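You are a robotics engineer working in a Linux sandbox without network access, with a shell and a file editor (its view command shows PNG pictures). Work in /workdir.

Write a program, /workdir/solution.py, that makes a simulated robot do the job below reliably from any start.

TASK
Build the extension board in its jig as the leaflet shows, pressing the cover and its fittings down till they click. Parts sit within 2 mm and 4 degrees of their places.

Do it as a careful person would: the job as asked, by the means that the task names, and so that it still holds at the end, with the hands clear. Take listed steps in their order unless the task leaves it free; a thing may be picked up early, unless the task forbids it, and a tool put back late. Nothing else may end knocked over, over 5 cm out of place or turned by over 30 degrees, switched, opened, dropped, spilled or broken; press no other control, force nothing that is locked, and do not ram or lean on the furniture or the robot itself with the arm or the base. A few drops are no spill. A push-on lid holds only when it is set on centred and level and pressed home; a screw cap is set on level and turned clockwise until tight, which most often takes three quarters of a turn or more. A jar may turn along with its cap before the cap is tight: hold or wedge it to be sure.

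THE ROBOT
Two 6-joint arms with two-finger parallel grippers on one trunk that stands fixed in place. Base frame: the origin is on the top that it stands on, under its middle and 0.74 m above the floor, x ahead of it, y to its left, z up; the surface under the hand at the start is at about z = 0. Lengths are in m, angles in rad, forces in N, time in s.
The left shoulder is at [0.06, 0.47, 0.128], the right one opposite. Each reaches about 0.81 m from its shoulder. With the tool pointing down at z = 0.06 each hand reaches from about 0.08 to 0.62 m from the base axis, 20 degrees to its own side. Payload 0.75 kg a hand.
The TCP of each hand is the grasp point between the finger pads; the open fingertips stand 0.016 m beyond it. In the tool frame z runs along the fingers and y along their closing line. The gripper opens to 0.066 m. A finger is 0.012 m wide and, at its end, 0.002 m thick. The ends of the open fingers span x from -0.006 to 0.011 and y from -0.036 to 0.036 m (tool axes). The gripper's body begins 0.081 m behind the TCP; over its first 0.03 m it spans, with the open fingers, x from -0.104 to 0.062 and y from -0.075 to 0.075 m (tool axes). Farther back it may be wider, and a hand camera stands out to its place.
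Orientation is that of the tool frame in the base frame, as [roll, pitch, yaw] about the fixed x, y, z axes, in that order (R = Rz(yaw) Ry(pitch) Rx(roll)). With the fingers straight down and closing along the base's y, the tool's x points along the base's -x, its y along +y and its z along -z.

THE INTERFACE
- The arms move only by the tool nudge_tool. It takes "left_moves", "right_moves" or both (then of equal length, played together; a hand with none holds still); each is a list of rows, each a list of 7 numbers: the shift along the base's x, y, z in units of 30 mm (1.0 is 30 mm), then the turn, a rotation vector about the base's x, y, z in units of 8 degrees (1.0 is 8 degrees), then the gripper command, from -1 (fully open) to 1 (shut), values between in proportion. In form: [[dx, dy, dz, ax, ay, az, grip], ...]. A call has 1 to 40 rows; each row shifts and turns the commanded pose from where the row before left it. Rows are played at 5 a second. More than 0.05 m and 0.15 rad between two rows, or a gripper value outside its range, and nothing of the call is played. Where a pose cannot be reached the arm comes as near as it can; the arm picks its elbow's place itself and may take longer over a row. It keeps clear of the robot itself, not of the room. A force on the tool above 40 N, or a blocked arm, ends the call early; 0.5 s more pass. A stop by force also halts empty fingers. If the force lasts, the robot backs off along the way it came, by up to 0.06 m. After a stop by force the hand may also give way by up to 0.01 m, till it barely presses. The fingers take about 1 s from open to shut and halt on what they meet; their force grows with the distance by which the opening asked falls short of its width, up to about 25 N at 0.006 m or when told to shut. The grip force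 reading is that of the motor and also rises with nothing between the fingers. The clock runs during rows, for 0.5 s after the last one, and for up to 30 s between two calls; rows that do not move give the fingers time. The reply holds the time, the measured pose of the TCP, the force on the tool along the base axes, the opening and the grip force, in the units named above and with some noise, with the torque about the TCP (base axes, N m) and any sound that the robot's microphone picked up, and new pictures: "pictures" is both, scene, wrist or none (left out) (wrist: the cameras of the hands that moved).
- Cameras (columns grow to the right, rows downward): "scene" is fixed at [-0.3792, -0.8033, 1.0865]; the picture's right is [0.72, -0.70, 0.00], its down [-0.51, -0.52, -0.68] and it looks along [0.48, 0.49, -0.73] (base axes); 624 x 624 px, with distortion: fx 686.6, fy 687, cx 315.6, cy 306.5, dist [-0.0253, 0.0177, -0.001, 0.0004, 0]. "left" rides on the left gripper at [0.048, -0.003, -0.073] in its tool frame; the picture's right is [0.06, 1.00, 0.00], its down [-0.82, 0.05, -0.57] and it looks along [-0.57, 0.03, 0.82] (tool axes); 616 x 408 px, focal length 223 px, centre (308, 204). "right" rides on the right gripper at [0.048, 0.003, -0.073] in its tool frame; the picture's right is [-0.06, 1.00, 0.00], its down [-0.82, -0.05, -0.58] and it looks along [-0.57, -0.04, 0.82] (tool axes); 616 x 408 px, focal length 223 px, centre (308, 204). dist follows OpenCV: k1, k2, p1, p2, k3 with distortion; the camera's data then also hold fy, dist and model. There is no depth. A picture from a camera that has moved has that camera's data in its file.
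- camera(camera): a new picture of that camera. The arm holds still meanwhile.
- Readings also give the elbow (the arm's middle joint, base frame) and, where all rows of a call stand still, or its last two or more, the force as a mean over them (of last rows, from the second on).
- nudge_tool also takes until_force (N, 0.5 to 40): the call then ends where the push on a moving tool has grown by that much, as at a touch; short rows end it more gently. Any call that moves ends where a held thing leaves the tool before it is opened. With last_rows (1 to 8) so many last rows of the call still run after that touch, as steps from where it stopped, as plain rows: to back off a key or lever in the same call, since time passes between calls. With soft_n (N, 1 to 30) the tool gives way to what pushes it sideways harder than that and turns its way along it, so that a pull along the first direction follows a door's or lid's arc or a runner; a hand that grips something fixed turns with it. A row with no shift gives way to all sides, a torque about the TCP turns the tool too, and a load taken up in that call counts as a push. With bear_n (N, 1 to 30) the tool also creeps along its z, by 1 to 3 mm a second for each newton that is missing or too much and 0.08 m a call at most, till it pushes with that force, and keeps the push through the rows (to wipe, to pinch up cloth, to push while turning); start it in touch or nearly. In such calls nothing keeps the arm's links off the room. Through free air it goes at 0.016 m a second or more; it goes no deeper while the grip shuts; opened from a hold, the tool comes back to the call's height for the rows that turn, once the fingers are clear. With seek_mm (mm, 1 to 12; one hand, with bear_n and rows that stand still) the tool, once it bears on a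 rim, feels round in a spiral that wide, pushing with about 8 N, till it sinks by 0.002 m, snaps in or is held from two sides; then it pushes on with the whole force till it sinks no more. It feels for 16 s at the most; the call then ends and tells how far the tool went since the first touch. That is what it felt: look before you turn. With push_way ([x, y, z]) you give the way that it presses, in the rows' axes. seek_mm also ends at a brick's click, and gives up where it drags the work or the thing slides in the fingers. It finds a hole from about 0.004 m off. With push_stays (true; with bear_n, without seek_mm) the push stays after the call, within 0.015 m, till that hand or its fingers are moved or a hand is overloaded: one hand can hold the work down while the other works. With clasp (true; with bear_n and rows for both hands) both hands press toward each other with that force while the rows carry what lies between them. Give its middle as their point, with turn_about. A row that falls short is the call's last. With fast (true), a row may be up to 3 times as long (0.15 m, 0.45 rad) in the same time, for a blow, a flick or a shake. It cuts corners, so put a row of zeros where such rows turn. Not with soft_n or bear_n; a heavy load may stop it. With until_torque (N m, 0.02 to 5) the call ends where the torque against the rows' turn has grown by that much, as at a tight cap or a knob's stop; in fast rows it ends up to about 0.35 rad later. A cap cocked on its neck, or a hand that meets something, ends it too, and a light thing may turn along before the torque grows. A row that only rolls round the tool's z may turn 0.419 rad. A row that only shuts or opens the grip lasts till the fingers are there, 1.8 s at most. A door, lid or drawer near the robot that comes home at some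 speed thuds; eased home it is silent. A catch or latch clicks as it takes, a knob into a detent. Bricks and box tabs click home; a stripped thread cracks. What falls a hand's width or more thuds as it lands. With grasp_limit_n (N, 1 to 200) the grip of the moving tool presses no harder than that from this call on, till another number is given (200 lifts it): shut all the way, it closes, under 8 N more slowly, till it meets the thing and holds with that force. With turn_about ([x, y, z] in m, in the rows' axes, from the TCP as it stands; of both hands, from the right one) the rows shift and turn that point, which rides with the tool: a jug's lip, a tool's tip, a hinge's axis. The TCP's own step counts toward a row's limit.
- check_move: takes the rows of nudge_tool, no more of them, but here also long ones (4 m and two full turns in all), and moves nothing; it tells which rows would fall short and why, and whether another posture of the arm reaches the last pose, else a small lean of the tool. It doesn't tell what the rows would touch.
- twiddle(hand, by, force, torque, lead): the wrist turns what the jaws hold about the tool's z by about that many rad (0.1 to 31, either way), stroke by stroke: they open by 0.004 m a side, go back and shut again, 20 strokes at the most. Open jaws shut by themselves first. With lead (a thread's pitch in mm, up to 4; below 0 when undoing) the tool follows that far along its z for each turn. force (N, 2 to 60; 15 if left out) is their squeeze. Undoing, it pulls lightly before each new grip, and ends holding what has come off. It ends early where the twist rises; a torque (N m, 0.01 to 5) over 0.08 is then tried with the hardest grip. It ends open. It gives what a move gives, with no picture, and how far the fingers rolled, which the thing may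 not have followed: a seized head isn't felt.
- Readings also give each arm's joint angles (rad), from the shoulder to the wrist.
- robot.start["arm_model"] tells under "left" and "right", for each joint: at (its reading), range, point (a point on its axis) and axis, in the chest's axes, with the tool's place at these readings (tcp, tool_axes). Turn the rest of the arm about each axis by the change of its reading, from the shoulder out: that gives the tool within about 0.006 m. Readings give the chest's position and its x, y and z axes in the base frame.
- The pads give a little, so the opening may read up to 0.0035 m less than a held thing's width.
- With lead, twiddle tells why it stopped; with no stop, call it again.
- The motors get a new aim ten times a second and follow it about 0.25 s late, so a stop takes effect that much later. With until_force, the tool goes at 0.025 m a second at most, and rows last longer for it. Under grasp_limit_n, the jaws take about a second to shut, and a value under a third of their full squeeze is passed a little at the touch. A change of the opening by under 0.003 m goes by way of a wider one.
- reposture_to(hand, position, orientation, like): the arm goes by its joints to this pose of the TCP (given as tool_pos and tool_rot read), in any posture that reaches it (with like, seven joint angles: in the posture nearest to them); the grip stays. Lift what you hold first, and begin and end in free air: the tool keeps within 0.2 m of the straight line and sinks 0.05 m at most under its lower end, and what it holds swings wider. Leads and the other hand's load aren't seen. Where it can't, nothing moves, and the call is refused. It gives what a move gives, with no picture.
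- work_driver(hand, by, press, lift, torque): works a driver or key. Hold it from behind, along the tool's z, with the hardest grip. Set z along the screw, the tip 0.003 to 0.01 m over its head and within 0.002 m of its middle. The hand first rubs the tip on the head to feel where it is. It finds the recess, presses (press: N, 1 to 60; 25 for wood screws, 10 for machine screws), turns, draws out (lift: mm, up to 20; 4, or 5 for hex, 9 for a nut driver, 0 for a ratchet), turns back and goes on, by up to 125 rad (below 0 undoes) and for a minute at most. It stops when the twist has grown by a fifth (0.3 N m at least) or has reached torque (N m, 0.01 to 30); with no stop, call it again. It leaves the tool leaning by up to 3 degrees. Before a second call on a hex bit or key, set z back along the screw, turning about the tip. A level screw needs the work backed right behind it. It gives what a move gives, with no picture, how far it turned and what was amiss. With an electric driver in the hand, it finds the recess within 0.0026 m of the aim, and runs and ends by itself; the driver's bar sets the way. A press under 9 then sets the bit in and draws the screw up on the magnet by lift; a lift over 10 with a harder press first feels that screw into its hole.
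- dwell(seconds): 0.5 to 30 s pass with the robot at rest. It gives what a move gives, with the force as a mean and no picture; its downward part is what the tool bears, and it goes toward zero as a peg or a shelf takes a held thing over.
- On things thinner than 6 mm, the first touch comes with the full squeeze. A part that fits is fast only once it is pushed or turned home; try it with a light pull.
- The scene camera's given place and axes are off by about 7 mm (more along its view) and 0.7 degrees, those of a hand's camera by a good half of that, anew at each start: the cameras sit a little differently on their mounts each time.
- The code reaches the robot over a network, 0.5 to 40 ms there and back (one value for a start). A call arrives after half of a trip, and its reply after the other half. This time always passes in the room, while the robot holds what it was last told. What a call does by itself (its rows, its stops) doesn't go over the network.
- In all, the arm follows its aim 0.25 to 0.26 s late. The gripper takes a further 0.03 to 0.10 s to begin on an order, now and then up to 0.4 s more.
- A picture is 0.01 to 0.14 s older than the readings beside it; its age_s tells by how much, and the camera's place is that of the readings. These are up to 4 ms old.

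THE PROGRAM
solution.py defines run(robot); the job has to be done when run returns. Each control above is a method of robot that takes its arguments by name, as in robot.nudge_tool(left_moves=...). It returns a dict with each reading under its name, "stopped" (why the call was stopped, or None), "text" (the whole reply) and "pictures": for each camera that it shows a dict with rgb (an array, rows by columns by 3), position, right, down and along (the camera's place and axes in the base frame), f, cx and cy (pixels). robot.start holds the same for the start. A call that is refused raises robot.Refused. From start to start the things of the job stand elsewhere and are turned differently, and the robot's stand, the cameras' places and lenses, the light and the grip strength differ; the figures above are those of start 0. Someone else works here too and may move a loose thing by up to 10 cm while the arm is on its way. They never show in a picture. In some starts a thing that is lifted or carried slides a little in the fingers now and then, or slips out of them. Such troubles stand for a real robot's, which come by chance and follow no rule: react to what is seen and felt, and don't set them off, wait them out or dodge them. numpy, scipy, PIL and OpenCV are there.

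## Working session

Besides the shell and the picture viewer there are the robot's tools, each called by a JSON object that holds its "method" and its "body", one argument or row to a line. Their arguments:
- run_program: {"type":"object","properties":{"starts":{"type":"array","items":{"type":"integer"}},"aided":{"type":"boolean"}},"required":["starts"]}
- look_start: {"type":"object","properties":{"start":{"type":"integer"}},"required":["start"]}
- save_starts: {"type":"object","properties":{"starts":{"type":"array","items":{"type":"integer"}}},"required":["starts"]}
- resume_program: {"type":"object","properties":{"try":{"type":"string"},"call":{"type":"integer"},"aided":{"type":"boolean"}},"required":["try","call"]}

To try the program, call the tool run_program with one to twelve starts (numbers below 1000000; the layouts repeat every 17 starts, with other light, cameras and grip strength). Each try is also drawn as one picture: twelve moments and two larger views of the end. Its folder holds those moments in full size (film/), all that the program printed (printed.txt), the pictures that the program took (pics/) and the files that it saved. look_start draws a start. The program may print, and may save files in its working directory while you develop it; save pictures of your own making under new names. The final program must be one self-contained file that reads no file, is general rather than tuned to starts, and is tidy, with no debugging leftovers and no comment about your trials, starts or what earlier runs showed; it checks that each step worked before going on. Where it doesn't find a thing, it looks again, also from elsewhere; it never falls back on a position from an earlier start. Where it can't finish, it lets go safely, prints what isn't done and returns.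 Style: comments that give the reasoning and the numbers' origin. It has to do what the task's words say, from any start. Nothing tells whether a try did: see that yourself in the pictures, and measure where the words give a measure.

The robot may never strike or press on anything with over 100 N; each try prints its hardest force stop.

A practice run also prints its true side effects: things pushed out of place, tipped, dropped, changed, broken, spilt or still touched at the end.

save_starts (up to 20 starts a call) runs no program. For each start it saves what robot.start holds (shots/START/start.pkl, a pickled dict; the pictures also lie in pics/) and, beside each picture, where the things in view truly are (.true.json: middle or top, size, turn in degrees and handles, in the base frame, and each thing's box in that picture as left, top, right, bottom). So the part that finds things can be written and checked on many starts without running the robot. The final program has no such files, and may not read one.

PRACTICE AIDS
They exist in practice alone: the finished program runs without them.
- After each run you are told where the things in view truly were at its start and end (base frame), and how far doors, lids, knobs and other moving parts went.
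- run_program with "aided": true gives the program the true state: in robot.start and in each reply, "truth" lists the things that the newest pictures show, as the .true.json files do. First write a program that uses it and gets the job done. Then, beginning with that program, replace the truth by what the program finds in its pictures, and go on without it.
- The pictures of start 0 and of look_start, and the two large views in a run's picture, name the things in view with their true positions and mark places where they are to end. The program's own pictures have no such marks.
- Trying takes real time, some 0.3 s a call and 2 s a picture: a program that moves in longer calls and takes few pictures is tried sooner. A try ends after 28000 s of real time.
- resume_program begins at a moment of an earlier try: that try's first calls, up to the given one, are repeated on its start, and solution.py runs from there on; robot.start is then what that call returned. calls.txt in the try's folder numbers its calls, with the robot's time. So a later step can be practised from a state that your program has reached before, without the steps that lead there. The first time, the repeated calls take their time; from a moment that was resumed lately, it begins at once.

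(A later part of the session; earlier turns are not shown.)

```bash
cd /workdir; cat build.py; wc -l src/*; cat src/a_geom.py src/b_mesh.py src/c_models.py
```

```text
import glob,sys
out=[]
for i,f in enumerate(sorted(glob.glob('/workdir/src/[a-z]_*.py'))):
    s=open(f).read(); out.append((s.split('#<\n',1)[1] if i else s).strip('\n'))
s='\n\n\n'.join(out)+'\n'
if len(sys.argv)>1 and sys.argv[1]=='dev': s="import sys; sys.path.insert(0,'/workdir')\n"+s
else: s=''.join(l for l in s.splitlines(True) if not l.rstrip().endswith('#dev'))
compile(s,'solution.py','exec'); open('/workdir/solution.py','w').write(s); print(len(s.splitlines()),'lines')
      0 src/__pycache__
     85 src/a_geom.py
     85 src/b_mesh.py
    193 src/c_models.py
    257 src/d_vision.py
     38 src/e_kinematics.py
    224 src/f_arm.py
     72 src/g_calibration.py
    302 src/h_room.py
    209 src/i_search.py
    332 src/j_lookout.py
    509 src/k_job.py
   2306 total
import collections
import functools
import itertools

import cv2
import numpy as np
from scipy import ndimage, optimize
from scipy.spatial.transform import Rotation

from dev import trace, tw, truth_of  #dev
DEG = np.pi / 180


# ---------------------------------------------------------------------------------------------
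# Poses: 4 x 4 matrices in mm. A twist is [shift in mm, rotation vector in rad].
# ---------------------------------------------------------------------------------------------

def rot(vector):
    return cv2.Rodrigues(np.array(vector, float))[0]


def pose(place=(0, 0, 0), turn=None):
    T = np.eye(4)
    T[:3, 3] = place
    if turn is not None:
        T[:3, :3] = turn
    return T


def flat(x, y, z=0.0, yaw=0.0):
    return pose((x, y, z), rot((0, 0, yaw)))


def inv(T):
    return pose(-T[:3, :3].T @ T[:3, 3], T[:3, :3].T)


def carry(T, points):
    return np.asarray(points, float) @ T[:3, :3].T + T[:3, 3]


def rotvec(R):
    return Rotation.from_matrix(R).as_rotvec()


def from_twist(twist):
    return pose(twist[:3], rot(twist[3:6]))


def to_twist(T):
    return np.r_[T[:3, 3], rotvec(T[:3, :3])]


def apart(a, b):
    """The distance and the angle between two poses."""
    return np.linalg.norm(to_twist(inv(a) @ b).reshape(2, 3), axis=1)


def adjoint(T):
    """Turns a twist given in the frame T into the same motion in T's parent frame."""
    A = np.kron(np.eye(2), T[:3, :3])
    A[:3, 3:] = np.cross(T[:3, 3], T[:3, :3], axisb=0, axisc=0)
    return A


def reframe(T, doubt):
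    """The covariance of a twist that is given in the frame T, in T's parent frame."""
    return adjoint(T) @ doubt @ adjoint(T).T


def yaw_of(T):
    return np.arctan2(T[1, 0] - T[0, 1], T[0, 0] + T[1, 1])


def tilt_of(T):
    return np.arccos(np.clip(T[2, 2], -1, 1))


def wrap(angle):
    return (angle + np.pi) % (2 * np.pi) - np.pi


def spread(shift, turn):
    """Covariance of a twist from standard deviations in mm and degrees."""
    return np.diag(np.r_[np.broadcast_to(shift, 3), np.broadcast_to(turn, 3) * DEG] ** 2)
from a_geom import *
#<
# ---------------------------------------------------------------------------------------------
# Meshes
# ---------------------------------------------------------------------------------------------

def oblong(length, width, z, x=0.0, y=0.0, radius=0.0):
    """A level, anticlockwise outline; rounded corners get two facets each."""
    points = []
    for quarter, (sx, sy) in enumerate(((1, 1), (-1, 1), (-1, -1), (1, -1))):
        for angle in (np.array([0, 0.5, 1]) + quarter) * np.pi / 2 if radius else [0]:
            points.append([x + sx * (length / 2 - radius) + radius * np.cos(angle),
                           y + sy * (width / 2 - radius) + radius * np.sin(angle), z])
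    return np.array(points)


def circle(radius, z, x=0.0, y=0.0, sides=16):
    angles = np.arange(sides) * 2 * np.pi / sides
    radius = radius * (1 + (np.pi / sides) ** 2 / 3)  # gives the polygon the circle's area
    return np.c_[x + radius * np.cos(angles), y + radius * np.sin(angles), np.full(sides, z)]


class Mesh:
    """Convex coloured faces, some with convex holes, their edges, and a box round each solid."""

    def __init__(self, gloss=0.0):
        self.faces, self.colours, self.blocks = [], [], []
        self.gloss = gloss  # how brightly its upright faces mirror the table

    def face(self, outline, colour, holes=()):
        self.faces.append([np.asarray(outline, float), *holes])
        self.colours.append(colour)

    def skin(self, rings, colour):
        """Walls between outlines. Going upward they face out, going downward they line a hole."""
        for low, high in zip(rings, rings[1:]):
            for i in range(len(low)):
                self.face([low[i - 1], low[i], high[i], high[i - 1]], colour)

    def solid(self, rings, colour, holes=()):
        self.face(rings[0][::-1], colour)
        self.skin(rings, colour)
        self.face(rings[-1], colour, holes)
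        self.blocks.append((np.vstack(rings).min(0), np.vstack(rings).max(0)))

    def mark(self, outline, colour):
        """A flat patch of colour. Its outline is returned, to be cut out of the face round it."""
        self.face(outline, colour)
        return outline

    def pit(self, outline, depth, wall, floor=None):
        """Lines a hole. Its outline is returned, to be cut out of the face round it."""
        self.skin([outline, outline - [0, 0, depth]], wall)
        if floor is not None:
            self.face(outline - [0, 0, depth], floor)
        return outline

    def box(self, length, width, bottom, top, colour, x=0.0, y=0.0):
        self.solid([oblong(length, width, z, x, y) for z in (bottom, top)], colour)

    def done(self):
        self.colours = np.array(self.colours, float)
        outlines = [rings[0] for rings in self.faces]
        normals = np.array([np.cross(o, np.roll(o, -1, 0)).sum(0) for o in outlines])
        self.normals = normals / np.linalg.norm(normals, axis=1)[:, None]
        self.anchors = np.array([o[0] for o in outlines])
        rings = [ring for face in self.faces for ring in face]
        self.corners = np.vstack(rings)
        self.successors = np.vstack([np.roll(ring, -1, 0) for ring in rings])
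        bounds = np.cumsum([0] + [len(ring) for ring in rings])
        spans = iter(zip(bounds, bounds[1:]))
        self.spans = [[slice(*next(spans)) for _ in face] for face in self.faces]
        self.starts = np.array([span[0].start for span in self.spans])
        shared = {}
        for f, span in enumerate(self.spans):
            for i in range(span[0].start, span[-1].stop):
                ends = (tuple(self.corners[i].round(3)), tuple(self.successors[i].round(3)))
                shared.setdefault(frozenset(ends), []).append((i, f))
        self.edges = np.array([users[0][0] for users in shared.values()])
        self.sides = np.array([(users[0][1], users[-1][1]) for users in shared.values()])
        a, b = self.sides.T
        self.sharp = ((a == b) | ((self.normals[a] * self.normals[b]).sum(1) < 0.8)
                      | (self.colours[a] != self.colours[b]).any(1))
        self.low, self.high = self.corners.min(0), self.corners.max(0)
        return self
from b_mesh import *
#<
# ---------------------------------------------------------------------------------------------
# The things of the job. Each frame lies in the middle of the foot. On the board, x runs from the
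# inlet to the far end and y away from the robot, as in the leaflet's view from above. Sizes are
# the parts' own, in mm. Colours are those of level faces beside a table that looks like TABLE.
# ---------------------------------------------------------------------------------------------

TABLE, WOOD, DARK = np.array([110, 140, 110]), np.array([160, 105, 52]), np.array([50, 48, 46])
WHITE, BLUE, RED = np.array([250, 248, 232]), np.array([84, 168, 235]), np.array([205, 52, 42])
GREEN, BRASS, STEEL = np.array([55, 150, 75]), np.array([110, 85, 22]), np.array([215, 225, 205])
ORANGE, YELLOW = np.array([245, 133, 45]), np.array([230, 185, 37])

JIG_TOP, SHELL_TOP, COVER_TOP = 10, 22, 50   # heights over the table once assembled
RECESS, SLOT = 8, 7                          # depth of the shell's channels and of the stand's slots
CHANNELS = {"red": -16, "green": 0, "black": 16}
WINDOWS = (-39, 7, 53, 99)
STRIP_COLOURS = {"red": RED, "green": GREEN, "black": DARK}
TABS = {"red": -46, "green": 0, "black": 46}
LEAFLET_LEAN = 30 * DEG


def jig_mesh():
    m, top = Mesh(), JIG_TOP
    label = m.mark(oblong(50, 12, top, -70, -44.2), RED)
    m.solid([oblong(329, 109.6, z, radius=2.6) for z in (0, top)], WOOD, [label])
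    m.box(14, 24, top, top + 5.5, RED, -155.3)
    stop = ((top, 0), (top + 4, 0), (top + 8, 3))  # height, and set-back of the chamfered inner side
    for x, side in itertools.product((-108, 108), (-1, 1)):
        m.solid([oblong(24, 10 - c, z, x, side * (34.7 + c / 2)) for z, c in stop], DARK)
    for end, y, width in ((1, 0, 40), (-1, -21, 12), (-1, 21, 12)):
        m.solid([oblong(10 - c, width, z, end * (136.7 + c / 2), y) for z, c in stop], DARK)
    return m.done()


def shell_mesh():
    m = Mesh()
    holes = [m.pit(oblong(19.8, 33.4, 12, -92), RECESS, 0.8 * WHITE, 0.7 * WHITE)]
    for name, y in CHANNELS.items():
        holes.append(m.pit(oblong(177.4, 6.4, 12, 30, y), RECESS, 0.8 * WHITE, 0.58 * WHITE))
        holes.append(m.mark(oblong(9, 9, 12, -67.1, y), STRIP_COLOURS[name]))
    m.solid([oblong(262, 58, z, radius=3.2) for z in (0, 12)], WHITE, holes)
    m.box(3, 21.6, 2, 12, DARK, -132.5)
    for x, y in itertools.product((-124.7, 124.7), (-22.1, 22.1)):
        m.solid([circle(r, z, x, y, 8) for r, z in ((2.8, 12), (2.8, 18.5), (1, 22))], WHITE)
    return m.done()


def cover_mesh():
    m = Mesh()
    holes = [oblong(35.2, 39.3, 28, x) for x in WINDOWS] + [oblong(15.2, 23.2, 28, -79)]
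    holes += [circle(4.5, 28, -109, 13.5), circle(5.5, 28, -109, -13.5)]
    m.solid([oblong(262, 58, z, radius=3.4) for z in (0, 28)], BLUE,
            [m.pit(hole, 4, 0.5 * BLUE) for hole in holes])
    m.pit(oblong(252, 50, 24), 23.9, 0.25 * BLUE, 0.45 * TABLE)
    return m.done()


def strip_mesh(name):
    m = Mesh()
    m.box(176, 5.4, 0, 8, 0.7 * STRIP_COLOURS[name])  # it lies in the shade of what it carries
    m.box(172, 3.7, 8, 10.4, 1.1 * BRASS)
    for x, y in itertools.product(WINDOWS, (-2, 2)):
        m.box(10, 0.8, 8, 14.5, 2 * BRASS, x - 30, y)
    m.box(15.4, 7.8, 8, 23, STRIP_COLOURS[name], TABS[name])
    return m.done()


def terminal_mesh():
    m = Mesh()
    screws = [m.mark(circle(2.75, 18.8, x, y, 10), 0.7 * BRASS) for x in (-4.5, 4.5) for y in (-10, 0, 10)]
    m.solid([oblong(18.3, 32.1, z) for z in (0, 18.8)], ORANGE, screws)
    return m.done()


def socket_mesh():
    m = Mesh(gloss=0.8)
    holes = [m.mark(circle(r, 18.9, x, y, 12), 0.7 * DARK)
             for r, x, y in ((3.9, 0, 11.2), (2.9, -9.5, -11), (2.9, 9.5, -11))]
    m.box(34, 38, 0, 11.5, 0.6 * WHITE)
    m.solid([oblong(39.8, 45.8, z, radius=2.5) for z in (11.5, 18.9)], WHITE, holes)
    return m.done()


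def switch_mesh():
    m = Mesh(gloss=0.25)
    m.box(14, 22, 0, 11, DARK)
    m.solid([oblong(18.6, 27.7, z, radius=1.2) for z in (11, 18)], DARK)
    rocker = oblong(12.2, 20.2, 20.3, 0, -0.4)
    rocker[:, 2] += 1.45 * np.sign(rocker[:, 1])
    m.solid([oblong(12.2, 20.2, 18, 0, -0.4), rocker], RED)
    return m.done()


def turned_mesh(stem, head, colour):
    m = Mesh(gloss=0.37)
    m.solid([circle(stem, z) for z in (0, head[0][1])], STEEL)
    m.solid([circle(r, z) for r, z in head], colour)
    m.done().sharp[:] = False  # with the glints on it, only its outline is to be trusted
    return m


def stand_mesh():
    m = Mesh()
    slots = [m.pit(oblong(181.4, 8.2, 12, 0, y), SLOT, 0.7 * WOOD, 0.3 * WOOD) for y in (-33, 0, 33)]
    m.solid([oblong(200, 100, z, radius=3) for z in (0, 12)], WOOD, slots)
    return m.done()


def block_mesh():
    m = Mesh()
    holes = [m.mark(circle(5, 14, x, 0, 12), 0.25 * WOOD) for x in (-22, 22)]
    m.solid([oblong(90, 40, z, radius=3) for z in (0, 14)], WOOD, holes)
    return m.done()


def leaflet_mesh():
    """The easel's face with its two large drawings. Its frame lies in the middle of the front edge."""
    m = Mesh()

    def leaning(outline):
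        return np.array([[x, y * np.sin(LEAFLET_LEAN), y * np.cos(LEAFLET_LEAN)] for x, y, *_ in outline])

    jigs = leaning(oblong(181, 62, 0, 102, 47)), leaning([(-175, 60), (-52, 13), (-20, 36), (-150, 86)])
    boards = leaning(oblong(146, 35, 0, 102, 47)), leaning([(-152, 60), (-56, 27), (-41, 41), (-142, 79)])
    for jig, board in zip(jigs, boards):
        m.face(jig, 0.75 * WOOD, [m.mark(board, 0.7 * BLUE)])
    m.face(leaning(oblong(420, 306, 0, 0, 153)), 0.85 * WHITE, jigs)
    return m.done()


def finger_mesh(side):
    """A finger's blade in the tool's frame, with the inner side of its tip at y = 0."""
    m, rings = Mesh(), []
    for z, front, back, inner, outer in ((-43, 20.4, -22.3, 5.9, 27.5), (15, 9.0, -0.9, -0.1, 1.7)):
        ring = np.array([[front, outer, z], [back, outer, z], [back, inner, z], [front, inner, z]])
        rings.append((ring * [1, side, 1])[::side])
    m.solid(rings, 0.6 * DARK)
    m.done().sharp[:] = False  # its dark faces cannot be told apart: only the outline is of use
    return m


FINGERS = {side: finger_mesh(side) for side in (1, -1)}
FINGERTIP = np.array([4.0, 0, 15.5])  # midway between the middles of both tips, in the tool's frame


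class Kind:
    """What is known about one sort of thing.

    grips: (turn of the closing line from the part's y, width there); grip_at: where the fingertips
    go; slide: how far along x the grip may be moved; turns: turns about z that leave it the same;
    depth: how far it goes into its place; clicks: whether it has to be pressed home.
    """

    def __init__(self, name, mesh, grips=(), grip_at=(0, 0, 0), slide=0, turns=1, depth=0, clicks=False):
        self.name, self.mesh, self.grips, self.grip_at = name, mesh, grips, np.array(grip_at, float)
        self.slide, self.turns, self.depth, self.clicks = slide, turns, depth, clicks
        self.body = [(mesh, np.eye(4))]
        self.top = mesh.high[2]
        self.radius = np.linalg.norm(np.maximum(mesh.high, -mesh.low)[:2])
        # Any higher than this over its place, it may be standing on the rim; a long one with one end.
        self.proud = depth - 4 if self.radius < 50 else depth / 2 - 0.5
        self.gauge = 35 < (mesh.high - mesh.low)[1] < 120  # broad and level, so of use for the calibration


QUARTER = np.pi / 2
ROUND = 12  # a round part is tried at this many turns
JIG, LEAFLET = Kind("jig", jig_mesh()), Kind("leaflet", leaflet_mesh())
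STAND, BLOCK = Kind("strip stand", stand_mesh(), turns=2), Kind("small parts stand", block_mesh(), turns=2)
# The fingertips stay 1 to 3 mm over whatever the part comes to rest in.
SHELL = Kind("shell", shell_mesh(), [(0, 58)], (0, 0, 3), slide=40, depth=8)
COVER = Kind("cover", cover_mesh(), [(0, 58)], (0, 0, 11), slide=40, depth=10, clicks=True)
STRIPS = {name: Kind(name + " strip", strip_mesh(name), [(0, 8)], (TABS[name], 0, 14.5),
                     turns=1 if TABS[name] else 2, depth=RECESS) for name in CHANNELS}
TERMINAL = Kind("terminal block", terminal_mesh(), [(0, 32), (QUARTER, 18)], (0, 0, 9.5),
                turns=2, depth=RECESS)
SOCKET = Kind("socket", socket_mesh(), [(0, 46), (QUARTER, 40)], (0, 0, 11), depth=11, clicks=True)
SWITCH = Kind("switch", switch_mesh(), [(0, 28), (QUARTER, 19)], (0, 0, 11), depth=11, clicks=True)
LENS = Kind("pilot lens", turned_mesh(3.6, ((5.9, 9), (5.9, 18), (3.6, 20.7)), YELLOW),
            [(k * np.pi / 6, 12) for k in range(6)], (0, 0, 9), turns=ROUND, depth=9, clicks=True)
FUSE = Kind("fuse holder", turned_mesh(4.4, ((6.9, 9), (6.9, 20.8)), DARK),
            [(k * np.pi / 6, 14) for k in range(6)], (0, 0, 9), turns=ROUND, depth=9, clicks=True)

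# The leaflet's steps in their order: each part with its place in the jig's frame.
STEPS = ([(SHELL, flat(0, 0, JIG_TOP))]
         + [(STRIPS[name], flat(30, y, SHELL_TOP - RECESS)) for name, y in CHANNELS.items()]
         + [(TERMINAL, flat(-92, 0, SHELL_TOP - RECESS)), (COVER, flat(0, 0, SHELL_TOP))]
         + [(kind, flat(x, y, COVER_TOP - kind.depth)) for kind, x, y in
            [(SOCKET, x, 0) for x in WINDOWS] + [(SWITCH, -79, 0), (LENS, -109, 13.5), (FUSE, -109, -13.5)]])
# Large things are sought first, so that no piece of them is taken for a small one.
SOUGHT = (LEAFLET, JIG, STAND, COVER, SHELL, BLOCK, SOCKET, TERMINAL, *STRIPS.values(), SWITCH, LENS, FUSE)
RACKS = {LENS: BLOCK, FUSE: BLOCK, **{strip: STAND for strip in STRIPS.values()}}
COUNTS = {kind: len(WINDOWS) if kind is SOCKET else 1 for kind in SOUGHT}wc: src/__pycache__: Is a directory
```

View /workdir/start0/pics/000_scene.png

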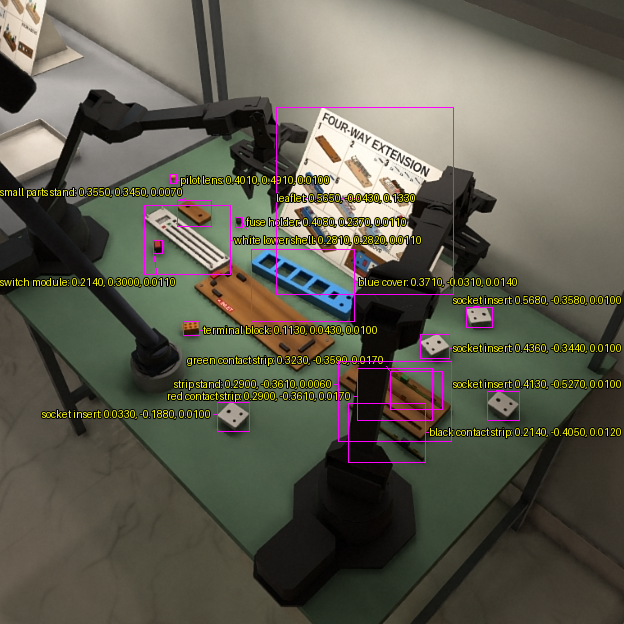

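```bash
cd /workdir; cat src/d_vision.py src/e_kinematics.py
```

```text
from c_models import *
#<
# ---------------------------------------------------------------------------------------------
# Fitting meshes to a picture. Across every visible edge of a mesh, the colour profile that the
# meshes predict is slid over the picture's; the pose that explains most matches is then sought.
# ---------------------------------------------------------------------------------------------

STEP = 0.5   # px between the points of a profile
HALF = 7     # points on each side of an edge that a predicted profile has


def slopes(profiles):
    """Colour slopes along profiles. Shadows change only brightness, so its slope counts less."""
    slope = np.diff(profiles, axis=1)
    hue = ndimage.gaussian_filter1d(profiles[:, 1:] + profiles[:, :-1], 2 / STEP, 1, mode="nearest") + 4
    hue /= np.linalg.norm(hue, axis=2, keepdims=True)
    brightening = (slope * hue).sum(2, keepdims=True)
    return slope - brightening * hue + 0.5 * brightening / np.sqrt(3)


class View:
    """One picture of a hand camera. `camera` is its best known pose in the base frame."""

    def __init__(self, picture, camera):
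        self.rgb = np.asarray(picture["rgb"], np.float32)[..., :3]
        # Exposure and colour cast differ between pictures; the green table serves as a grey card.
        sample = self.rgb[::4, ::4].reshape(-1, 3)
        green = sample[(sample[:, 1] > 1.1 * sample[:, ::2].max(1)) & (sample[:, 1] > 45)]
        gain = np.float32(TABLE / np.median(green, axis=0) if len(green) > 150 else np.ones(3))
        self.rgb, self.ceiling = np.minimum(self.rgb, 250) * gain, np.float32(250) * gain  # brighter is burnt out
        self.f = picture["f"]
        self.centre = np.array([picture["cx"], picture["cy"]]) - 0.5  # pixel middles are whole
        self.size = np.array(self.rgb.shape[1::-1])
        self.camera = camera
        self.hidden = np.zeros(self.rgb.shape[:2], bool)
        self.toplight = 0.5  # share of the light on level faces that upright ones do not get

    @staticmethod
    def from_above(pitch):
        """An empty view from 100 m up, which is as good as a plan with `pitch` mm to the pixel."""
        return View(dict(rgb=np.zeros((1, 1, 3)), f=1e5 / pitch, cx=0.5, cy=0.5), pose((0, 0, 1e5), np.diag([-1, 1, -1])))

    def project(self, points):
        return points[..., :2] / np.maximum(points[..., 2:], 1e-3) * self.f + self.centre

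    def rays(self, uv):
        uv = np.asarray(uv, float)
        return np.concatenate([(uv - self.centre) / self.f, np.ones(uv.shape[:-1] + (1,))], -1)

    def ground(self, uv, z):
        """Where the rays through these pixels meet the level plane at height z."""
        rays = self.rays(uv) @ self.camera[:3, :3].T
        reach = (z - self.camera[2, 3]) / np.minimum(rays[..., 2:], -1e-3)
        return self.camera[:3, 3] + rays * reach

    def shows(self, uv, margin=1):
        inside = ((uv >= margin) & (uv <= self.size - 1 - margin)).all(-1)
        pixel = np.clip(np.round(uv), 0, self.size - 1).astype(int)
        return inside & ~self.hidden[pixel[..., 1], pixel[..., 0]]

    def sample(self, uv):
        uv = uv.astype(np.float32)
        return cv2.remap(np.asarray(self.rgb, np.float32), uv[..., 0], uv[..., 1], cv2.INTER_CUBIC,
                         borderMode=cv2.BORDER_REPLICATE)

    def cast(self, scene, uv):
        """Colour, depth and index of what `scene` (mesh, pose in camera) shows at these pixels."""
        order = np.argsort(uv[:, 0])
        u, v = uv[order].T
        rays = self.rays(uv[order])
        colour = np.tile(np.array(TABLE, float), (len(u), 1))
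        depth, owner = np.full(len(u), np.inf), np.full(len(u), -1)
        for index, (mesh, T) in enumerate(scene):
            corners = carry(T, mesh.corners)
            normals = mesh.normals @ T[:3, :3].T
            offsets = (normals * carry(T, mesh.anchors)).sum(1)
            pixels = self.project(corners)
            low = np.minimum.reduceat(pixels, mesh.starts)
            high = np.maximum.reduceat(pixels, mesh.starts)
            first, last = np.searchsorted(u, low[:, 0]), np.searchsorted(u, high[:, 0])
            wanted = ((offsets < 0) & (last > first) & (high[:, 1] > v.min()) & (low[:, 1] < v.max())
                      & (np.maximum.reduceat(corners[:, 2], mesh.starts) > 1))
            if not wanted.any():
                continue
            walls = np.cross(corners, carry(T, mesh.successors))
            up = np.clip(normals @ self.camera[2, :3, None], -0.3, 1)
            shaded = np.hypot(mesh.colours * (0.5 + self.toplight * up), mesh.gloss * TABLE * np.clip(1 - 2 * up, 0, 1))
            for f in np.flatnonzero(wanted):
                rows = v[first[f]:last[f]]
                hit = first[f] + np.flatnonzero((rows >= low[f, 1]) & (rows <= high[f, 1]))
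                for k, span in enumerate(mesh.spans[f]):
                    if len(hit):
                        hit = hit[((rays[hit] @ walls[span].T).max(1) <= 0) == (k == 0)]
                if len(hit):
                    along = offsets[f] / (rays[hit] @ normals[f])
                    nearer = along < depth[hit]
                    hit = hit[nearer]
                    depth[hit], owner[hit] = along[nearer], index
                    colour[hit] = shaded[f]
        back = np.argsort(order)
        return colour[back], depth[back], owner[back]

    def edge_points(self, mesh, T, spacing):
        """Points on the outline and creases of a mesh, with the edge's normal in the picture."""
        eye = inv(T)[:3, 3]
        facing = ((eye - mesh.anchors) * mesh.normals).sum(1) > 0
        seen = facing[mesh.sides].sum(1)
        edges = mesh.edges[(seen == 1) | ((seen == 2) & mesh.sharp)]
        a, b = mesh.corners[edges], mesh.successors[edges]
        # Steps of at most 0.5 mm are thinned to the wanted spacing, which is in pixels.
        counts = np.ceil(np.linalg.norm(b - a, axis=1) / 0.5).astype(int)
        which = np.repeat(np.arange(len(edges)), counts)
        share = (np.arange(len(which)) - (np.cumsum(counts) - counts)[which] + 0.5) / counts[which]
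        points = a[which] + (b - a)[which] * share[:, None]
        in_camera = carry(T, points)
        uv = self.project(in_camera)
        tangent = self.project(carry(T, points + ((b - a) / counts[:, None])[which])) - uv
        length = np.linalg.norm(tangent, axis=1) * ((in_camera[:, 2] > 15) & self.shows(uv, 3))
        keep = np.flatnonzero(np.diff(np.floor(np.cumsum(length) / spacing), prepend=0))
        normal = tangent[keep, ::-1] * [-1, 1] / length[keep, None]
        return points[keep], uv[keep], normal, edges[which[keep]], share[keep]


class Edges:
    """The visible edge points of one body, each with its match score at every offset."""

    def __init__(self, view, body, T, others, reach, spacing, most=450):
        self.view = view
        scene = [(mesh, T @ place) for mesh, place in body] + others
        found = [view.edge_points(mesh, T @ place, spacing) for mesh, place in body]
        X = np.vstack([carry(place, f[0]) for (_, place), f in zip(body, found)])
        uv, normal, self.edge, self.share = (np.concatenate([f[k] for f in found]) for k in (1, 2, 3, 4))
        self.piece = np.repeat(np.arange(len(body)), [len(f[0]) for f in found])
        keep = np.arange(len(X))
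        if len(X):
            beside = uv[:, None] + normal[:, None] * np.array([-0.1, 0.1])[:, None]
            colour, depth, _ = view.cast(scene, beside.reshape(-1, 2))
            keep = np.flatnonzero((depth.reshape(-1, 2).max(1) > carry(T, X)[:, 2] - 0.3)
                                  & (np.abs(colour[::2] - colour[1::2]).max(1) > 14)
                                  & view.shows(uv + 2.5 * normal) & view.shows(uv - 2.5 * normal))
        self.visible = len(keep)
        if len(keep) > most:
            keep = keep[np.linspace(0, len(keep) - 1, most).astype(int)]
        self.X, self.uv, self.normal = X[keep], uv[keep], normal[keep]
        self.edge, self.share, self.piece = self.edge[keep], self.share[keep], self.piece[keep]
        self.count = len(keep)
        # Parallel edges share their errors, so many of their points count as only twenty. This also
        # keeps the few edges across a long part from being outvoted by those along it.
        self.vote = 1 / (1 + ((self.normal @ self.normal.T) ** 12).sum(1) / 20)
        if self.count:
            self._match(scene, int(reach / STEP))

    def _match(self, scene, reach):
        view, uv, normal = self.view, self.uv[:, None], self.normal[:, None]

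        def line(half):
            return uv + normal * ((np.arange(-half, half) + 0.5) * STEP)[:, None]

        predicted = view.cast(scene, line(HALF).reshape(-1, 2))[0].reshape(self.count, -1, 3)
        window = np.hanning(2 * HALF + 1)[1:-1, None] ** 0.5
        predicted = slopes(np.minimum(ndimage.gaussian_filter1d(predicted, 1 / STEP, 1, mode="nearest"), view.ceiling))
        predicted *= window
        expected = np.linalg.norm(predicted, axis=(1, 2)) + 1e-6
        points, tangent = line(HALF + reach), normal[..., ::-1] * [-1, 1]
        actual = slopes(sum(view.sample(points + k * tangent) for k in (-0.8, 0, 0.8)) / 3)
        actual *= view.shows(points)[:, 1:, None]
        slides = np.lib.stride_tricks.sliding_window_view(actual, 2 * HALF - 1, axis=1)
        match = np.einsum("nsct,ntc->ns", slides, predicted * window / expected[:, None, None])
        energy = np.einsum("nsct,nsct,t->ns", slides, slides, window[:, 0] ** 2)
        # Correlation, damped where the picture's edge is far weaker than predicted or than noise.
        floor = (0.15 * expected[:, None]) ** 2 + 2.0 ** 2
        self.score = np.maximum(match / np.sqrt(energy + floor), 0) ** 2
        left, mid, right = match[:, :-2], match[:, 1:-1], match[:, 2:]
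        peak = (mid > left) & (mid >= right)
        shift = 0.5 * (left - right) / np.minimum(left - 2 * mid + right, -1e-6)
        self.reach = reach
        self.peak_at = (np.arange(1 - reach, reach) + np.where(peak, shift, 0)) * STEP
        self.peak_score = np.where(peak, self.score[:, 1:-1], 0)

    def offsets(self, T):
        """How far the points have moved across their edges at pose T, and its derivative."""
        points = carry(T, self.X)
        moved = ((self.view.project(points) - self.uv) * self.normal).sum(1)
        pull = np.c_[self.normal, -(self.normal * points[:, :2]).sum(1) / points[:, 2]]
        pull = (pull * self.view.f / points[:, 2:]) @ T[:3, :3]
        return moved, np.c_[pull, np.cross(self.X, pull)]

    def nearest(self, moved, width):
        """For each point the best peak within about `width` px: its distance and its weight."""
        miss = self.peak_at - moved[:, None]
        weight = self.peak_score ** 2 * np.exp(-0.5 * (miss / width) ** 2)
        best = weight.argmax(1), np.arange(self.count)
        return miss[best[::-1]], weight[best[::-1]]


class Fit:
    """A body's pose in the camera, what the picture says about it, and how well it matches."""

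    def __init__(self, T):
        self.T, self.quality, self.count, self.surprise = T, 0.0, 0, 0.0
        self.information, self.gradient, self.doubt = np.zeros((6, 6)), np.zeros(6), None


def settle(edges, T, expected, stiffness, widths):
    """Robust Gauss-Newton steps from T, held to the expected pose by its uncertainty."""
    fit = Fit(T)
    for width in widths:
        moved, J = edges.offsets(fit.T)
        miss, weight = edges.nearest(moved, width)
        weight = weight * edges.vote / 0.25 ** 2  # a clear edge is found to a quarter of a pixel
        fit.information, gradient = J.T @ (J * weight[:, None]), J.T @ (weight * miss)
        step = np.linalg.solve(fit.information + stiffness,
                               gradient - stiffness @ to_twist(inv(expected) @ fit.T))
        fit.T, fit.gradient = fit.T @ from_twist(step), gradient - fit.information @ step
    fit.quality = np.average(np.sqrt(edges.nearest(edges.offsets(fit.T)[0], 0.6)[1]), weights=edges.vote)
    fit.count, fit.doubt = edges.visible, np.linalg.inv(fit.information + stiffness)
    fit.edges = edges  #dev
    off = to_twist(inv(expected) @ fit.T)
    fit.surprise = off @ stiffness @ off
    return fit


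def fit_body(view, body, expected, doubt, others=(), spacing=2.5, rounds=2):
    """Fits `body` (meshes with their places) near the `expected` pose in the camera's frame.

    `doubt` is the covariance of that pose as a twist in the body's frame, and `others` are meshes
    with poses in the camera's frame that hide the body or show behind it.
    """
    others, stiffness, fit = list(others), np.linalg.inv(doubt), Fit(expected)
    root = np.linalg.cholesky((doubt + doubt.T) / 2)
    middle = np.mean([carry(place, (m.low + m.high) / 2) for m, place in body], 0)
    blur = np.sqrt(np.linalg.eigvalsh(doubt[:3, :3])[-1]) * view.f / np.linalg.norm(carry(expected, middle))
    edges = Edges(view, body, expected, others, np.clip(3 * blur + 3, 5, 30), spacing, 250)
    if edges.count < 8:
        return fit
    # Many poses are tried on the score curves at once, in ever smaller clouds round the best.
    J = edges.offsets(expected)[1] @ root
    random, best = np.random.default_rng(0), np.zeros((1, 6))
    scale = max(np.sqrt((J ** 2).sum(1).mean()), 0.5)
    for size in (1.3, 0.5, 0.2, 0.08):
        if size < 1 and size * scale < 0.4:
            break
        tried = np.vstack([best, best[np.arange(900) % len(best)] + size * random.normal(size=(900, 6))])
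        slack = int(np.clip(0.5 * size * scale / STEP, 1, 7))
        curves = ndimage.gaussian_filter1d(ndimage.maximum_filter1d(edges.score, slack, 1), slack / 2, 1)
        at = np.round(tried @ J.T / STEP).astype(int) + edges.reach
        curves = np.pad(curves, ((0, 0), (1, 1)))
        merit = curves[np.arange(edges.count), np.clip(at + 1, 0, 2 * edges.reach + 2)] @ edges.vote / edges.vote.sum()
        best = tried[np.argsort(0.003 * (tried ** 2).sum(1) - merit)[:12]]
    fit = max((settle(edges, expected @ from_twist(root @ guess), expected, stiffness, (2, 1.5, 1, 0.7))
               for guess in best[:3]), key=lambda f: f.quality - 0.003 * f.surprise)
    for _ in range(rounds):
        edges = Edges(view, body, fit.T, others, 4, spacing)
        if edges.count < 8:
            return Fit(expected)
        fit = settle(edges, fit.T, expected, stiffness, (1.5, 1, 0.7, 0.5, 0.5))
    return fit
from d_vision import *
#<
# ---------------------------------------------------------------------------------------------
# Kinematics, with the lengths and ranges of robot.start["arm_model"]. Joint angles count from the
# upright arm, about the axes below, so that both arms share one model.
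# ---------------------------------------------------------------------------------------------

X, Y, Z = np.eye(3)
UPPER_ARM, FOREARM, HAND = np.array([59.5, 0, 300]), 300, 199.7
CHAIN = ((Z, 0 * Z), (Y, UPPER_ARM), (Y, FOREARM * Z), (Z, 0 * Z), (Y, 0 * Z), (Z, HAND * Z))
# The true ranges less a margin for the sag. The wrist is kept bent, clear of its singular posture.
LOWEST = np.array([-2.9, -1.7, 0.4, -1.5, 0.15, -2.98])
HIGHEST = np.array([2.9, 1.15, 3.03, 1.5, 2.14, 2.98])
DOWN = np.diag([-1.0, 1, -1])  # fingers straight down, closing along y


def forward(shoulder, q, screws=None):
    """The tool's pose. A list given as `screws` receives each joint's twist in the base frame."""
    place, turn = shoulder, np.eye(3)
    for (axis, link), angle in zip(CHAIN, q):
        if screws is not None:
            screws.append(np.r_[np.cross(place, turn @ axis), turn @ axis])
        turn = turn @ rot(axis * angle)
        place = place + turn @ link
    return pose(place, turn)


def inverse(shoulder, T):
    """The joint angles for a tool pose, elbow up. Out of reach, the elbow comes out straight."""
    x, y, height = T[:3, 3] - HAND * T[:3, 2] - shoulder
    upper, offset = np.linalg.norm(UPPER_ARM), np.arctan2(UPPER_ARM[0], UPPER_ARM[2])
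    cosine = (x * x + y * y + height ** 2 - upper ** 2 - FOREARM ** 2) / (2 * upper * FOREARM)
    bend, waist = np.arccos(np.clip(cosine, -1, 1)), np.arctan2(y, x)
    lean = (np.arctan2(np.hypot(x, y), height)
            - np.arctan2(FOREARM * np.sin(bend), upper + FOREARM * np.cos(bend)))
    M = rot(-Y * (lean + bend)) @ rot(-Z * waist) @ T[:3, :3]
    return np.array([waist, lean - offset, bend + offset, np.arctan2(M[1, 2], M[0, 2]),
                     np.arccos(np.clip(M[2, 2], -1, 1)), np.arctan2(M[2, 1], -M[2, 0])])
```

```bash
cd /workdir; cat src/f_arm.py src/g_calibration.py
```

```text
from e_kinematics import *
#<
# ---------------------------------------------------------------------------------------------
# One arm. Its joints are springs with friction, so each is aimed beyond its goal by its sag and by
# what friction holds back. Rows only shift the robot's aim, so `aim` is an estimate of it, which
# every miss corrects.
# ---------------------------------------------------------------------------------------------

DESCENT = np.array([1, 1, 1, 0, -1, 1])                 # the way each joint turns in a fine approach
STIFFNESS = np.array([43, 265, 227, 78, 37, 10]) * 1e3  # N mm per rad
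WIDEST = 66                                             # mm between the open fingers


class Setback(Exception):
    """A step did not go as planned; the job recovers and tries that step again."""


def sag(q):
    """How far the weight of upper arm, forearm and hand turns the joints from their aim."""
    upper, fore, hand = np.sin(np.cumsum(q[[1, 2, 4]]) + [0.2, 0, 0])
    return np.array([0, 17 * upper + 9 * fore + 4 * hand, 12 * fore, 0, 5 * hand, 0]) / 1000


def aim_for(q, ways):
    """The aim that brings the joints to q, turning these ways. Friction grows with the load."""
    friction = np.array([4, 3, 5, 2, 1.5, 6]) / 1000 + np.abs(sag(q)) * [0, 0.45, 0.25, 0, 0, 0]
    return q - sag(q) + ways * friction


def finger_body(gap):
    return [(mesh, pose(Y * side * gap / 2)) for side, mesh in FINGERS.items()]


def carriage_corners(gap, side):
    """The bracket that joins a finger to the gripper's rail, in the tool's frame."""
    outline = ((17, -38), (25.5, -47), (29, -56), (22, -66), (-24, -66), (-19, -38))
    return np.array([[x, side * (gap / 2 + y), z] for x, z in outline for y in (4.5, 35)])


class Arm:
    def __init__(self, robot, hand):
        self.robot, self.hand = robot, hand
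        self.side = 1 if hand == "left" else -1
        self.shoulder = np.array([60.0, 470 * self.side, 128])
        self.offsets = np.zeros(6)  # the true angles less the read ones
        self.stand = np.eye(4)      # how the whole arm is tilted and raised over the table
        self.ways = np.zeros(6)     # the way in which each joint has turned last
        self.adrift = False         # whether the robot has changed its aim by itself
        self.opening, self.heard = WIDEST, ""
        self.held, self.width = None, 0  # (thing, its pose in the tool), and the gap that it leaves
        self.anchor = None               # its pose in the camera as it was taken, or after a slide
        self.mishaps = []                # the tool's poses at the setbacks of the present step
        self.read(robot.start)
        self.aim = self.q - sag(self.q)
        picture = robot.start["pictures"][hand]
        axes = Rotation.from_matrix(np.transpose([picture[name] for name in ("right", "down", "along")]))
        self.mount = inv(self.tool) @ pose(1000 * np.array(picture["position"]), axes.as_matrix())

    def read(self, reply):
        turn = Rotation.from_euler("xyz", reply[self.hand + "_tool_rot"]).as_matrix()
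        # The joint angles are read in coarse steps; the tool's pose gives them more finely.
        self.q = inverse(self.shoulder, pose(1000 * np.array(reply[self.hand + "_tool_pos"]), turn))
        self.gap = 1000 * reply[self.hand + "_finger_gap"]
        self.reply = reply

    def tool_at(self, q, screws=None):
        return self.stand @ forward(self.shoulder, q + self.offsets, screws)

    @property
    def tool(self):
        return self.tool_at(self.q)

    def carry_along(self):
        if self.held:
            thing, in_tool = self.held
            thing.T = self.tool @ in_tool

    def joints(self, T):
        """The readings at which the tool truly has this pose, with the wrist's roll wrapped."""
        return wrap(inverse(self.shoulder, inv(self.stand) @ T) - self.offsets)

    def spare(self, T):
        """The least angle by which a joint could still turn at this pose; negative out of reach."""
        q = self.joints(T)
        return min((q - LOWEST).min(), (HIGHEST - q).min())

    def within_reach(self, T, reach=592):
        """The pose, drawn level toward the shoulder if the wrist would be farther than `reach`."""
        wrist = T[:3, 3] - HAND * T[:3, 2] - self.shoulder
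        share = np.sqrt(max(reach ** 2 - wrist[2] ** 2, 1)) / np.hypot(*wrist[:2])
        return pose(wrist * [1, 1, 0] * min(share - 1, 0)) @ T

    def holds(self):
        """Whether the thing that was taken is still between the fingers."""
        return self.held is not None and abs(self.gap - self.width) < 4

    def nudge(self, rows, picture=False, **options):
        """Plays rows of [shift, turn] in the robot's units and tells why they were stopped, if so."""
        grip = float(np.clip(1 - 2 * self.opening / WIDEST, -1, 1))
        self.read(self.robot.nudge_tool(**{self.hand + "_moves": [[*row, grip] for row in rows]},
                                        pictures="wrist" if picture else "none", **options))
        self.carry_along()
        self.heard += " " + (self.reply.get("heard") or "")
        return self.reply["stopped"]

    def play(self, aims, rest=0, picture=False):
        """Plays one row for each aim and `rest` still ones."""
        rows, before = [], forward(self.shoulder, self.aim)
        for aim in list(aims) + [aims[-1] if len(aims) else self.aim] * rest:
            self.aim, after = aim, forward(self.shoulder, aim)
            shift, turn = (after - before)[:3, 3], rotvec(after[:3, :3] @ before[:3, :3].T)
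            count = 1 + int(max(np.linalg.norm(shift) / 48, np.linalg.norm(turn) / 0.145))  # a row's limits
            rows += [np.r_[shift / 30 / count, turn / (8 * DEG) / count].tolist()] * count
            before = after
        for first in range(0, len(rows), 40):
            why = self.nudge(rows[first:first + 40], picture and first + 40 >= len(rows))
            if why:
                # The robot now aims at where it was stopped, and the arm settles round that.
                self.nudge([[0] * 6] * 4)
                self.aim, self.ways, self.adrift = self.q - sag(self.q), np.zeros(6), True
                raise Setback(f"the {self.hand} arm was {why}")
            if self.held and not self.holds():
                self.adrift = True
                raise Setback(f"the {self.hand} hand has lost its load")

    def learn(self, wanted, share):
        """Friction explains a miss of 0.02 rad at most; more than that is a touch."""
        self.aim = self.aim - share * np.clip(wrap(wanted - self.q), -0.02, 0.02)

    def follow(self, path, picture=False):
        """Moves through free air along joint angles, a row for each. It ends 2 mm or so off."""
        aims = []
        for before, q in zip([self.q, *path], path):
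            self.ways = np.where(np.abs(q - before) > 0.002, np.sign(q - before), self.ways)
            aims.append(aim_for(q, self.ways))
        self.play(aims, 1 + picture, picture)
        if self.adrift or np.abs(wrap(path[-1] - self.q)).max() > 0.08:
            trace('EV adrift', 1000 * wrap(path[-1] - self.q))  #dev
            self.aim, self.adrift = aim_for(self.q, self.ways), False
        else:
            self.learn(path[-1], 0.3)

    def line(self, goal, step):
        """Joint angles along the straight way to a pose, `step` mm or 4 degrees apart."""
        start = self.tool
        shift, turn = (goal - start)[:3, 3], rotvec(goal[:3, :3] @ start[:3, :3].T)
        count = int(max(np.linalg.norm(shift) / step, np.linalg.norm(turn) / (4 * DEG))) + 1
        path = [self.joints(pose(start[:3, 3] + share * shift, rot(share * turn) @ start[:3, :3]))
                for share in np.arange(1, count + 1) / count]
        return np.unwrap([self.q] + path, axis=0)[1:]

    def move(self, goal, step=10, picture=False):
        self.follow(self.line(goal, step), picture)

    def home_in(self, goal, tolerance, point=FINGERTIP):
        """Brings `point` of the tool to within `tolerance` mm of the upright line through its place.

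        Small corrections are lost in the friction, but a whole approach repeats to 1 mm or better.
        So the aim backs off upward and sideways till every joint has turned round, and comes again.
        """
        q, self.ways = self.joints(goal), DESCENT
        end = forward(self.shoulder, aim_for(q, DESCENT))
        back = 20 * Z + 0.016 * np.cross(end[:3, 3] - self.shoulder, Z)
        stuck = 0
        for tries in range(9):
            self.play([inverse(self.shoulder, self.within_reach(pose(share * back) @ end, 603))
                       for share in (1, 1, 0.65, 0.38, 0.18, 0.06, 0)], 1)
            self.learn(q, max(0.7 - 0.15 * tries, 0.4))  # later misses are mostly scatter
            miss = carry(goal, point) - carry(self.tool, point)
            turn = np.linalg.norm(rotvec(goal[:3, :3] @ self.tool[:3, :3].T) * [0.5, 0.5, 1])
            trace('home', miss, turn / DEG)  #dev
            if max(np.hypot(*miss[:2]), abs(miss[2]) - 2, turn / (0.7 * DEG)) < tolerance + 0.07 * tries:
                break
            stuck = stuck + 1 if miss[2] < -2.5 else 0
            if stuck == 3:
                self.adrift = True
                raise Setback(f"something is in the way of the {self.hand} hand")

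    def lower(self, depth, lead=6):
        """Goes straight down by `depth` mm and tells how many are left if something stops it.

        The aim leads by `lead` mm at most, and presses with a little under 1 N for each.
        """
        top, start, asked, went = self.tool[2, 3], forward(self.shoulder, self.aim), 0, 0
        while depth - went > 0.4 and asked - went < lead - 1.5:
            step = min(depth - went + 0.2, lead - (asked - went))
            sunk = asked + np.linspace(0, step, int(step / 1.5) + 2)[1:]
            self.play([inverse(self.shoulder, pose(-Z * s) @ start) for s in sunk], 1)
            asked, went = asked + step, top - self.tool[2, 3]
        return depth - went

    def seek(self):
        """Has the robot feel round for the hole under the held part and push the part down it."""
        why = self.nudge([[0] * 6] * 2, bear_n=5, seek_mm=4, push_way=[0, 0, -1])
        trace('EV seek', why and why[24:60], self.reply.get(f'the {self.hand} tool went since the first touch'))  #dev
        self.aim, self.ways, self.adrift = self.q, np.zeros(6), True

    def pushed(self, aim, force):
        """An aim changed so that the joints' springs add a force straight down at the fingertips."""
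        screws = []
        tip = carry(self.tool_at(self.q, screws), FINGERTIP)
        return aim + np.array(screws) @ np.r_[-Z, np.cross(tip, -Z)] * force / STIFFNESS

    def grip(self, opening, picture=False):
        """The fingers take a second for their whole way and may start late; a row lasts 0.2 s."""
        rows = 2 + int(5 * abs(opening - self.opening) / WIDEST)
        self.opening = opening
        self.play([], rows, picture)

    def view(self, fingers=False):
        """A picture from here, less what the gripper hides (but for `fingers`, its blades)."""
        if self.hand not in (self.reply.get("pictures") or ()):
            self.play([], 1, picture=True)
        view = View(self.reply["pictures"][self.hand], self.tool @ self.mount)
        view.arm, view.q = self, self.q
        mask = np.zeros(view.hidden.shape, np.uint8)
        hulls = [carriage_corners(self.gap, side) for side in FINGERS]
        if not fingers:
            hulls += [carry(place, mesh.corners) for mesh, place in finger_body(self.gap)]
        for corners in hulls:
            uv = np.clip(view.project(carry(inv(self.mount), corners)), -3000, 3000)
            cv2.fillConvexPoly(mask, cv2.convexHull(uv.round().astype(np.int32)), 1)
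        view.hidden = cv2.dilate(mask, np.ones((5, 5), np.uint8)) > 0
        return view
from f_arm import *
#<
# ---------------------------------------------------------------------------------------------
# Calibration. The hands lie degrees from where they are read, as if each joint had an offset. The
# offsets, the cameras' mounts, the tilt of the arms' stands and the jig's place are solved for
# together, from every sighting of the fingers, of the jig and of large things that lie level.
# ---------------------------------------------------------------------------------------------

OFFSET_DOUBT = np.array([25, 12, 12, 60, 15, 35]) / 1000  # rad; adds up to the stated 2 to 6 degrees
MOUNT_DOUBT = np.r_[2.5, 2.5, 4.5, np.full(3, 0.3 * DEG)]  # the stated error of a hand camera
STAND_DOUBT = np.r_[1.5, 0.35 * DEG, 0.35 * DEG]           # in height and about x and y
JITTER = spread(0.35, 0.15)                                # of a camera; what offsets cannot explain


class Calibration:
    def __init__(self, arms):
        self.arms, self.mounts, self.sightings = arms, [arm.mount for arm in arms], []
        self.prior = np.r_[np.tile(np.r_[OFFSET_DOUBT, MOUNT_DOUBT, STAND_DOUBT], 2), 1e3, 1e3, 10] ** -2.0
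        self.state, self.covariance = np.zeros(len(self.prior)), np.diag(1 / self.prior)

    @property
    def jig(self):
        x, y, yaw = self.state[-3:]
        return flat(x, y, 0, yaw)

    def sensitivity(self, arm, q, seen, landmark):
        """The pose of a body `seen` by a camera, and the slope of its misfit with the state."""
        screws, J, first = [], np.zeros((6, len(self.state))), 15 * self.arms.index(arm)
        J[:, first + 6:first + 12] = adjoint(inv(seen))
        if landmark == "fingers":
            return arm.mount @ seen, J
        T = arm.tool_at(q, screws) @ arm.mount @ seen
        J[:, first:first + 6] = adjoint(inv(T)) @ np.transpose(screws)
        J[:, first + 12:first + 15] = adjoint(inv(T) @ pose(arm.shoulder))[:, 2:5]
        if landmark == "jig":
            J[:2, -3:-1], J[5, -1] = -self.jig[:2, :2].T, -1
        return T, J

    def doubt(self, view, seen, landmark=None):
        """How unsure the calibration leaves a body's pose in the camera, as a twist of the body."""
        J = self.sensitivity(view.arm, view.q, seen, landmark)[1]
        return J @ self.covariance @ J.T + reframe(inv(seen), JITTER)

    def add(self, view, fit, landmark):
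        """Takes in a fit of the "fingers", of the "jig", or of a thing on the "table"."""
        # The fit leans on its expected pose; that is taken out again, so that nothing counts twice.
        noise = np.linalg.inv(fit.information + np.linalg.inv(spread(30, 20)))
        seen = fit.T @ from_twist(noise @ fit.gradient)
        noise += reframe(inv(fit.T), JITTER)
        if landmark == "table":
            noise += spread((1e3, 1e3, 0.3), (0.2, 0.2, 1e3))
        self.sightings.append((view.arm, view.q, seen, landmark, np.linalg.inv(noise)))
        for fresh in (True, False):
            self.improve(fresh)
        view.camera = view.arm.tool_at(view.q) @ view.arm.mount

    def improve(self, fresh):
        """A Gauss-Newton step. Outliers count less; a `fresh` sighting is given its chance first."""
        normal, pull = np.diag(self.prior), self.prior * np.r_[self.state[:-3], 0, 0, 0]
        for sighting in self.sightings:
            arm, q, seen, landmark, weight = sighting
            T, J = self.sensitivity(arm, q, seen, landmark)
            nominal = {"fingers": np.eye(4), "jig": self.jig, "table": flat(*T[:2, 3], 0, yaw_of(T))}
            miss = to_twist(inv(nominal[landmark]) @ T)
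            if not (fresh and sighting is self.sightings[-1]):
                weight = weight / (1 + miss @ weight @ miss / 12)
            normal, pull = normal + J.T @ weight @ J, pull + J.T @ weight @ miss
        self.covariance = np.linalg.inv(normal)
        self.state -= self.covariance @ pull
        for arm, mount, values in zip(self.arms, self.mounts, self.state[:-3].reshape(2, -1)):
            arm.offsets, arm.mount = values[:6].copy(), mount @ from_twist(values[6:12])
            arm.stand = pose(arm.shoulder) @ from_twist(np.r_[0, 0, values[12:], 0]) @ pose(-arm.shoulder)
```

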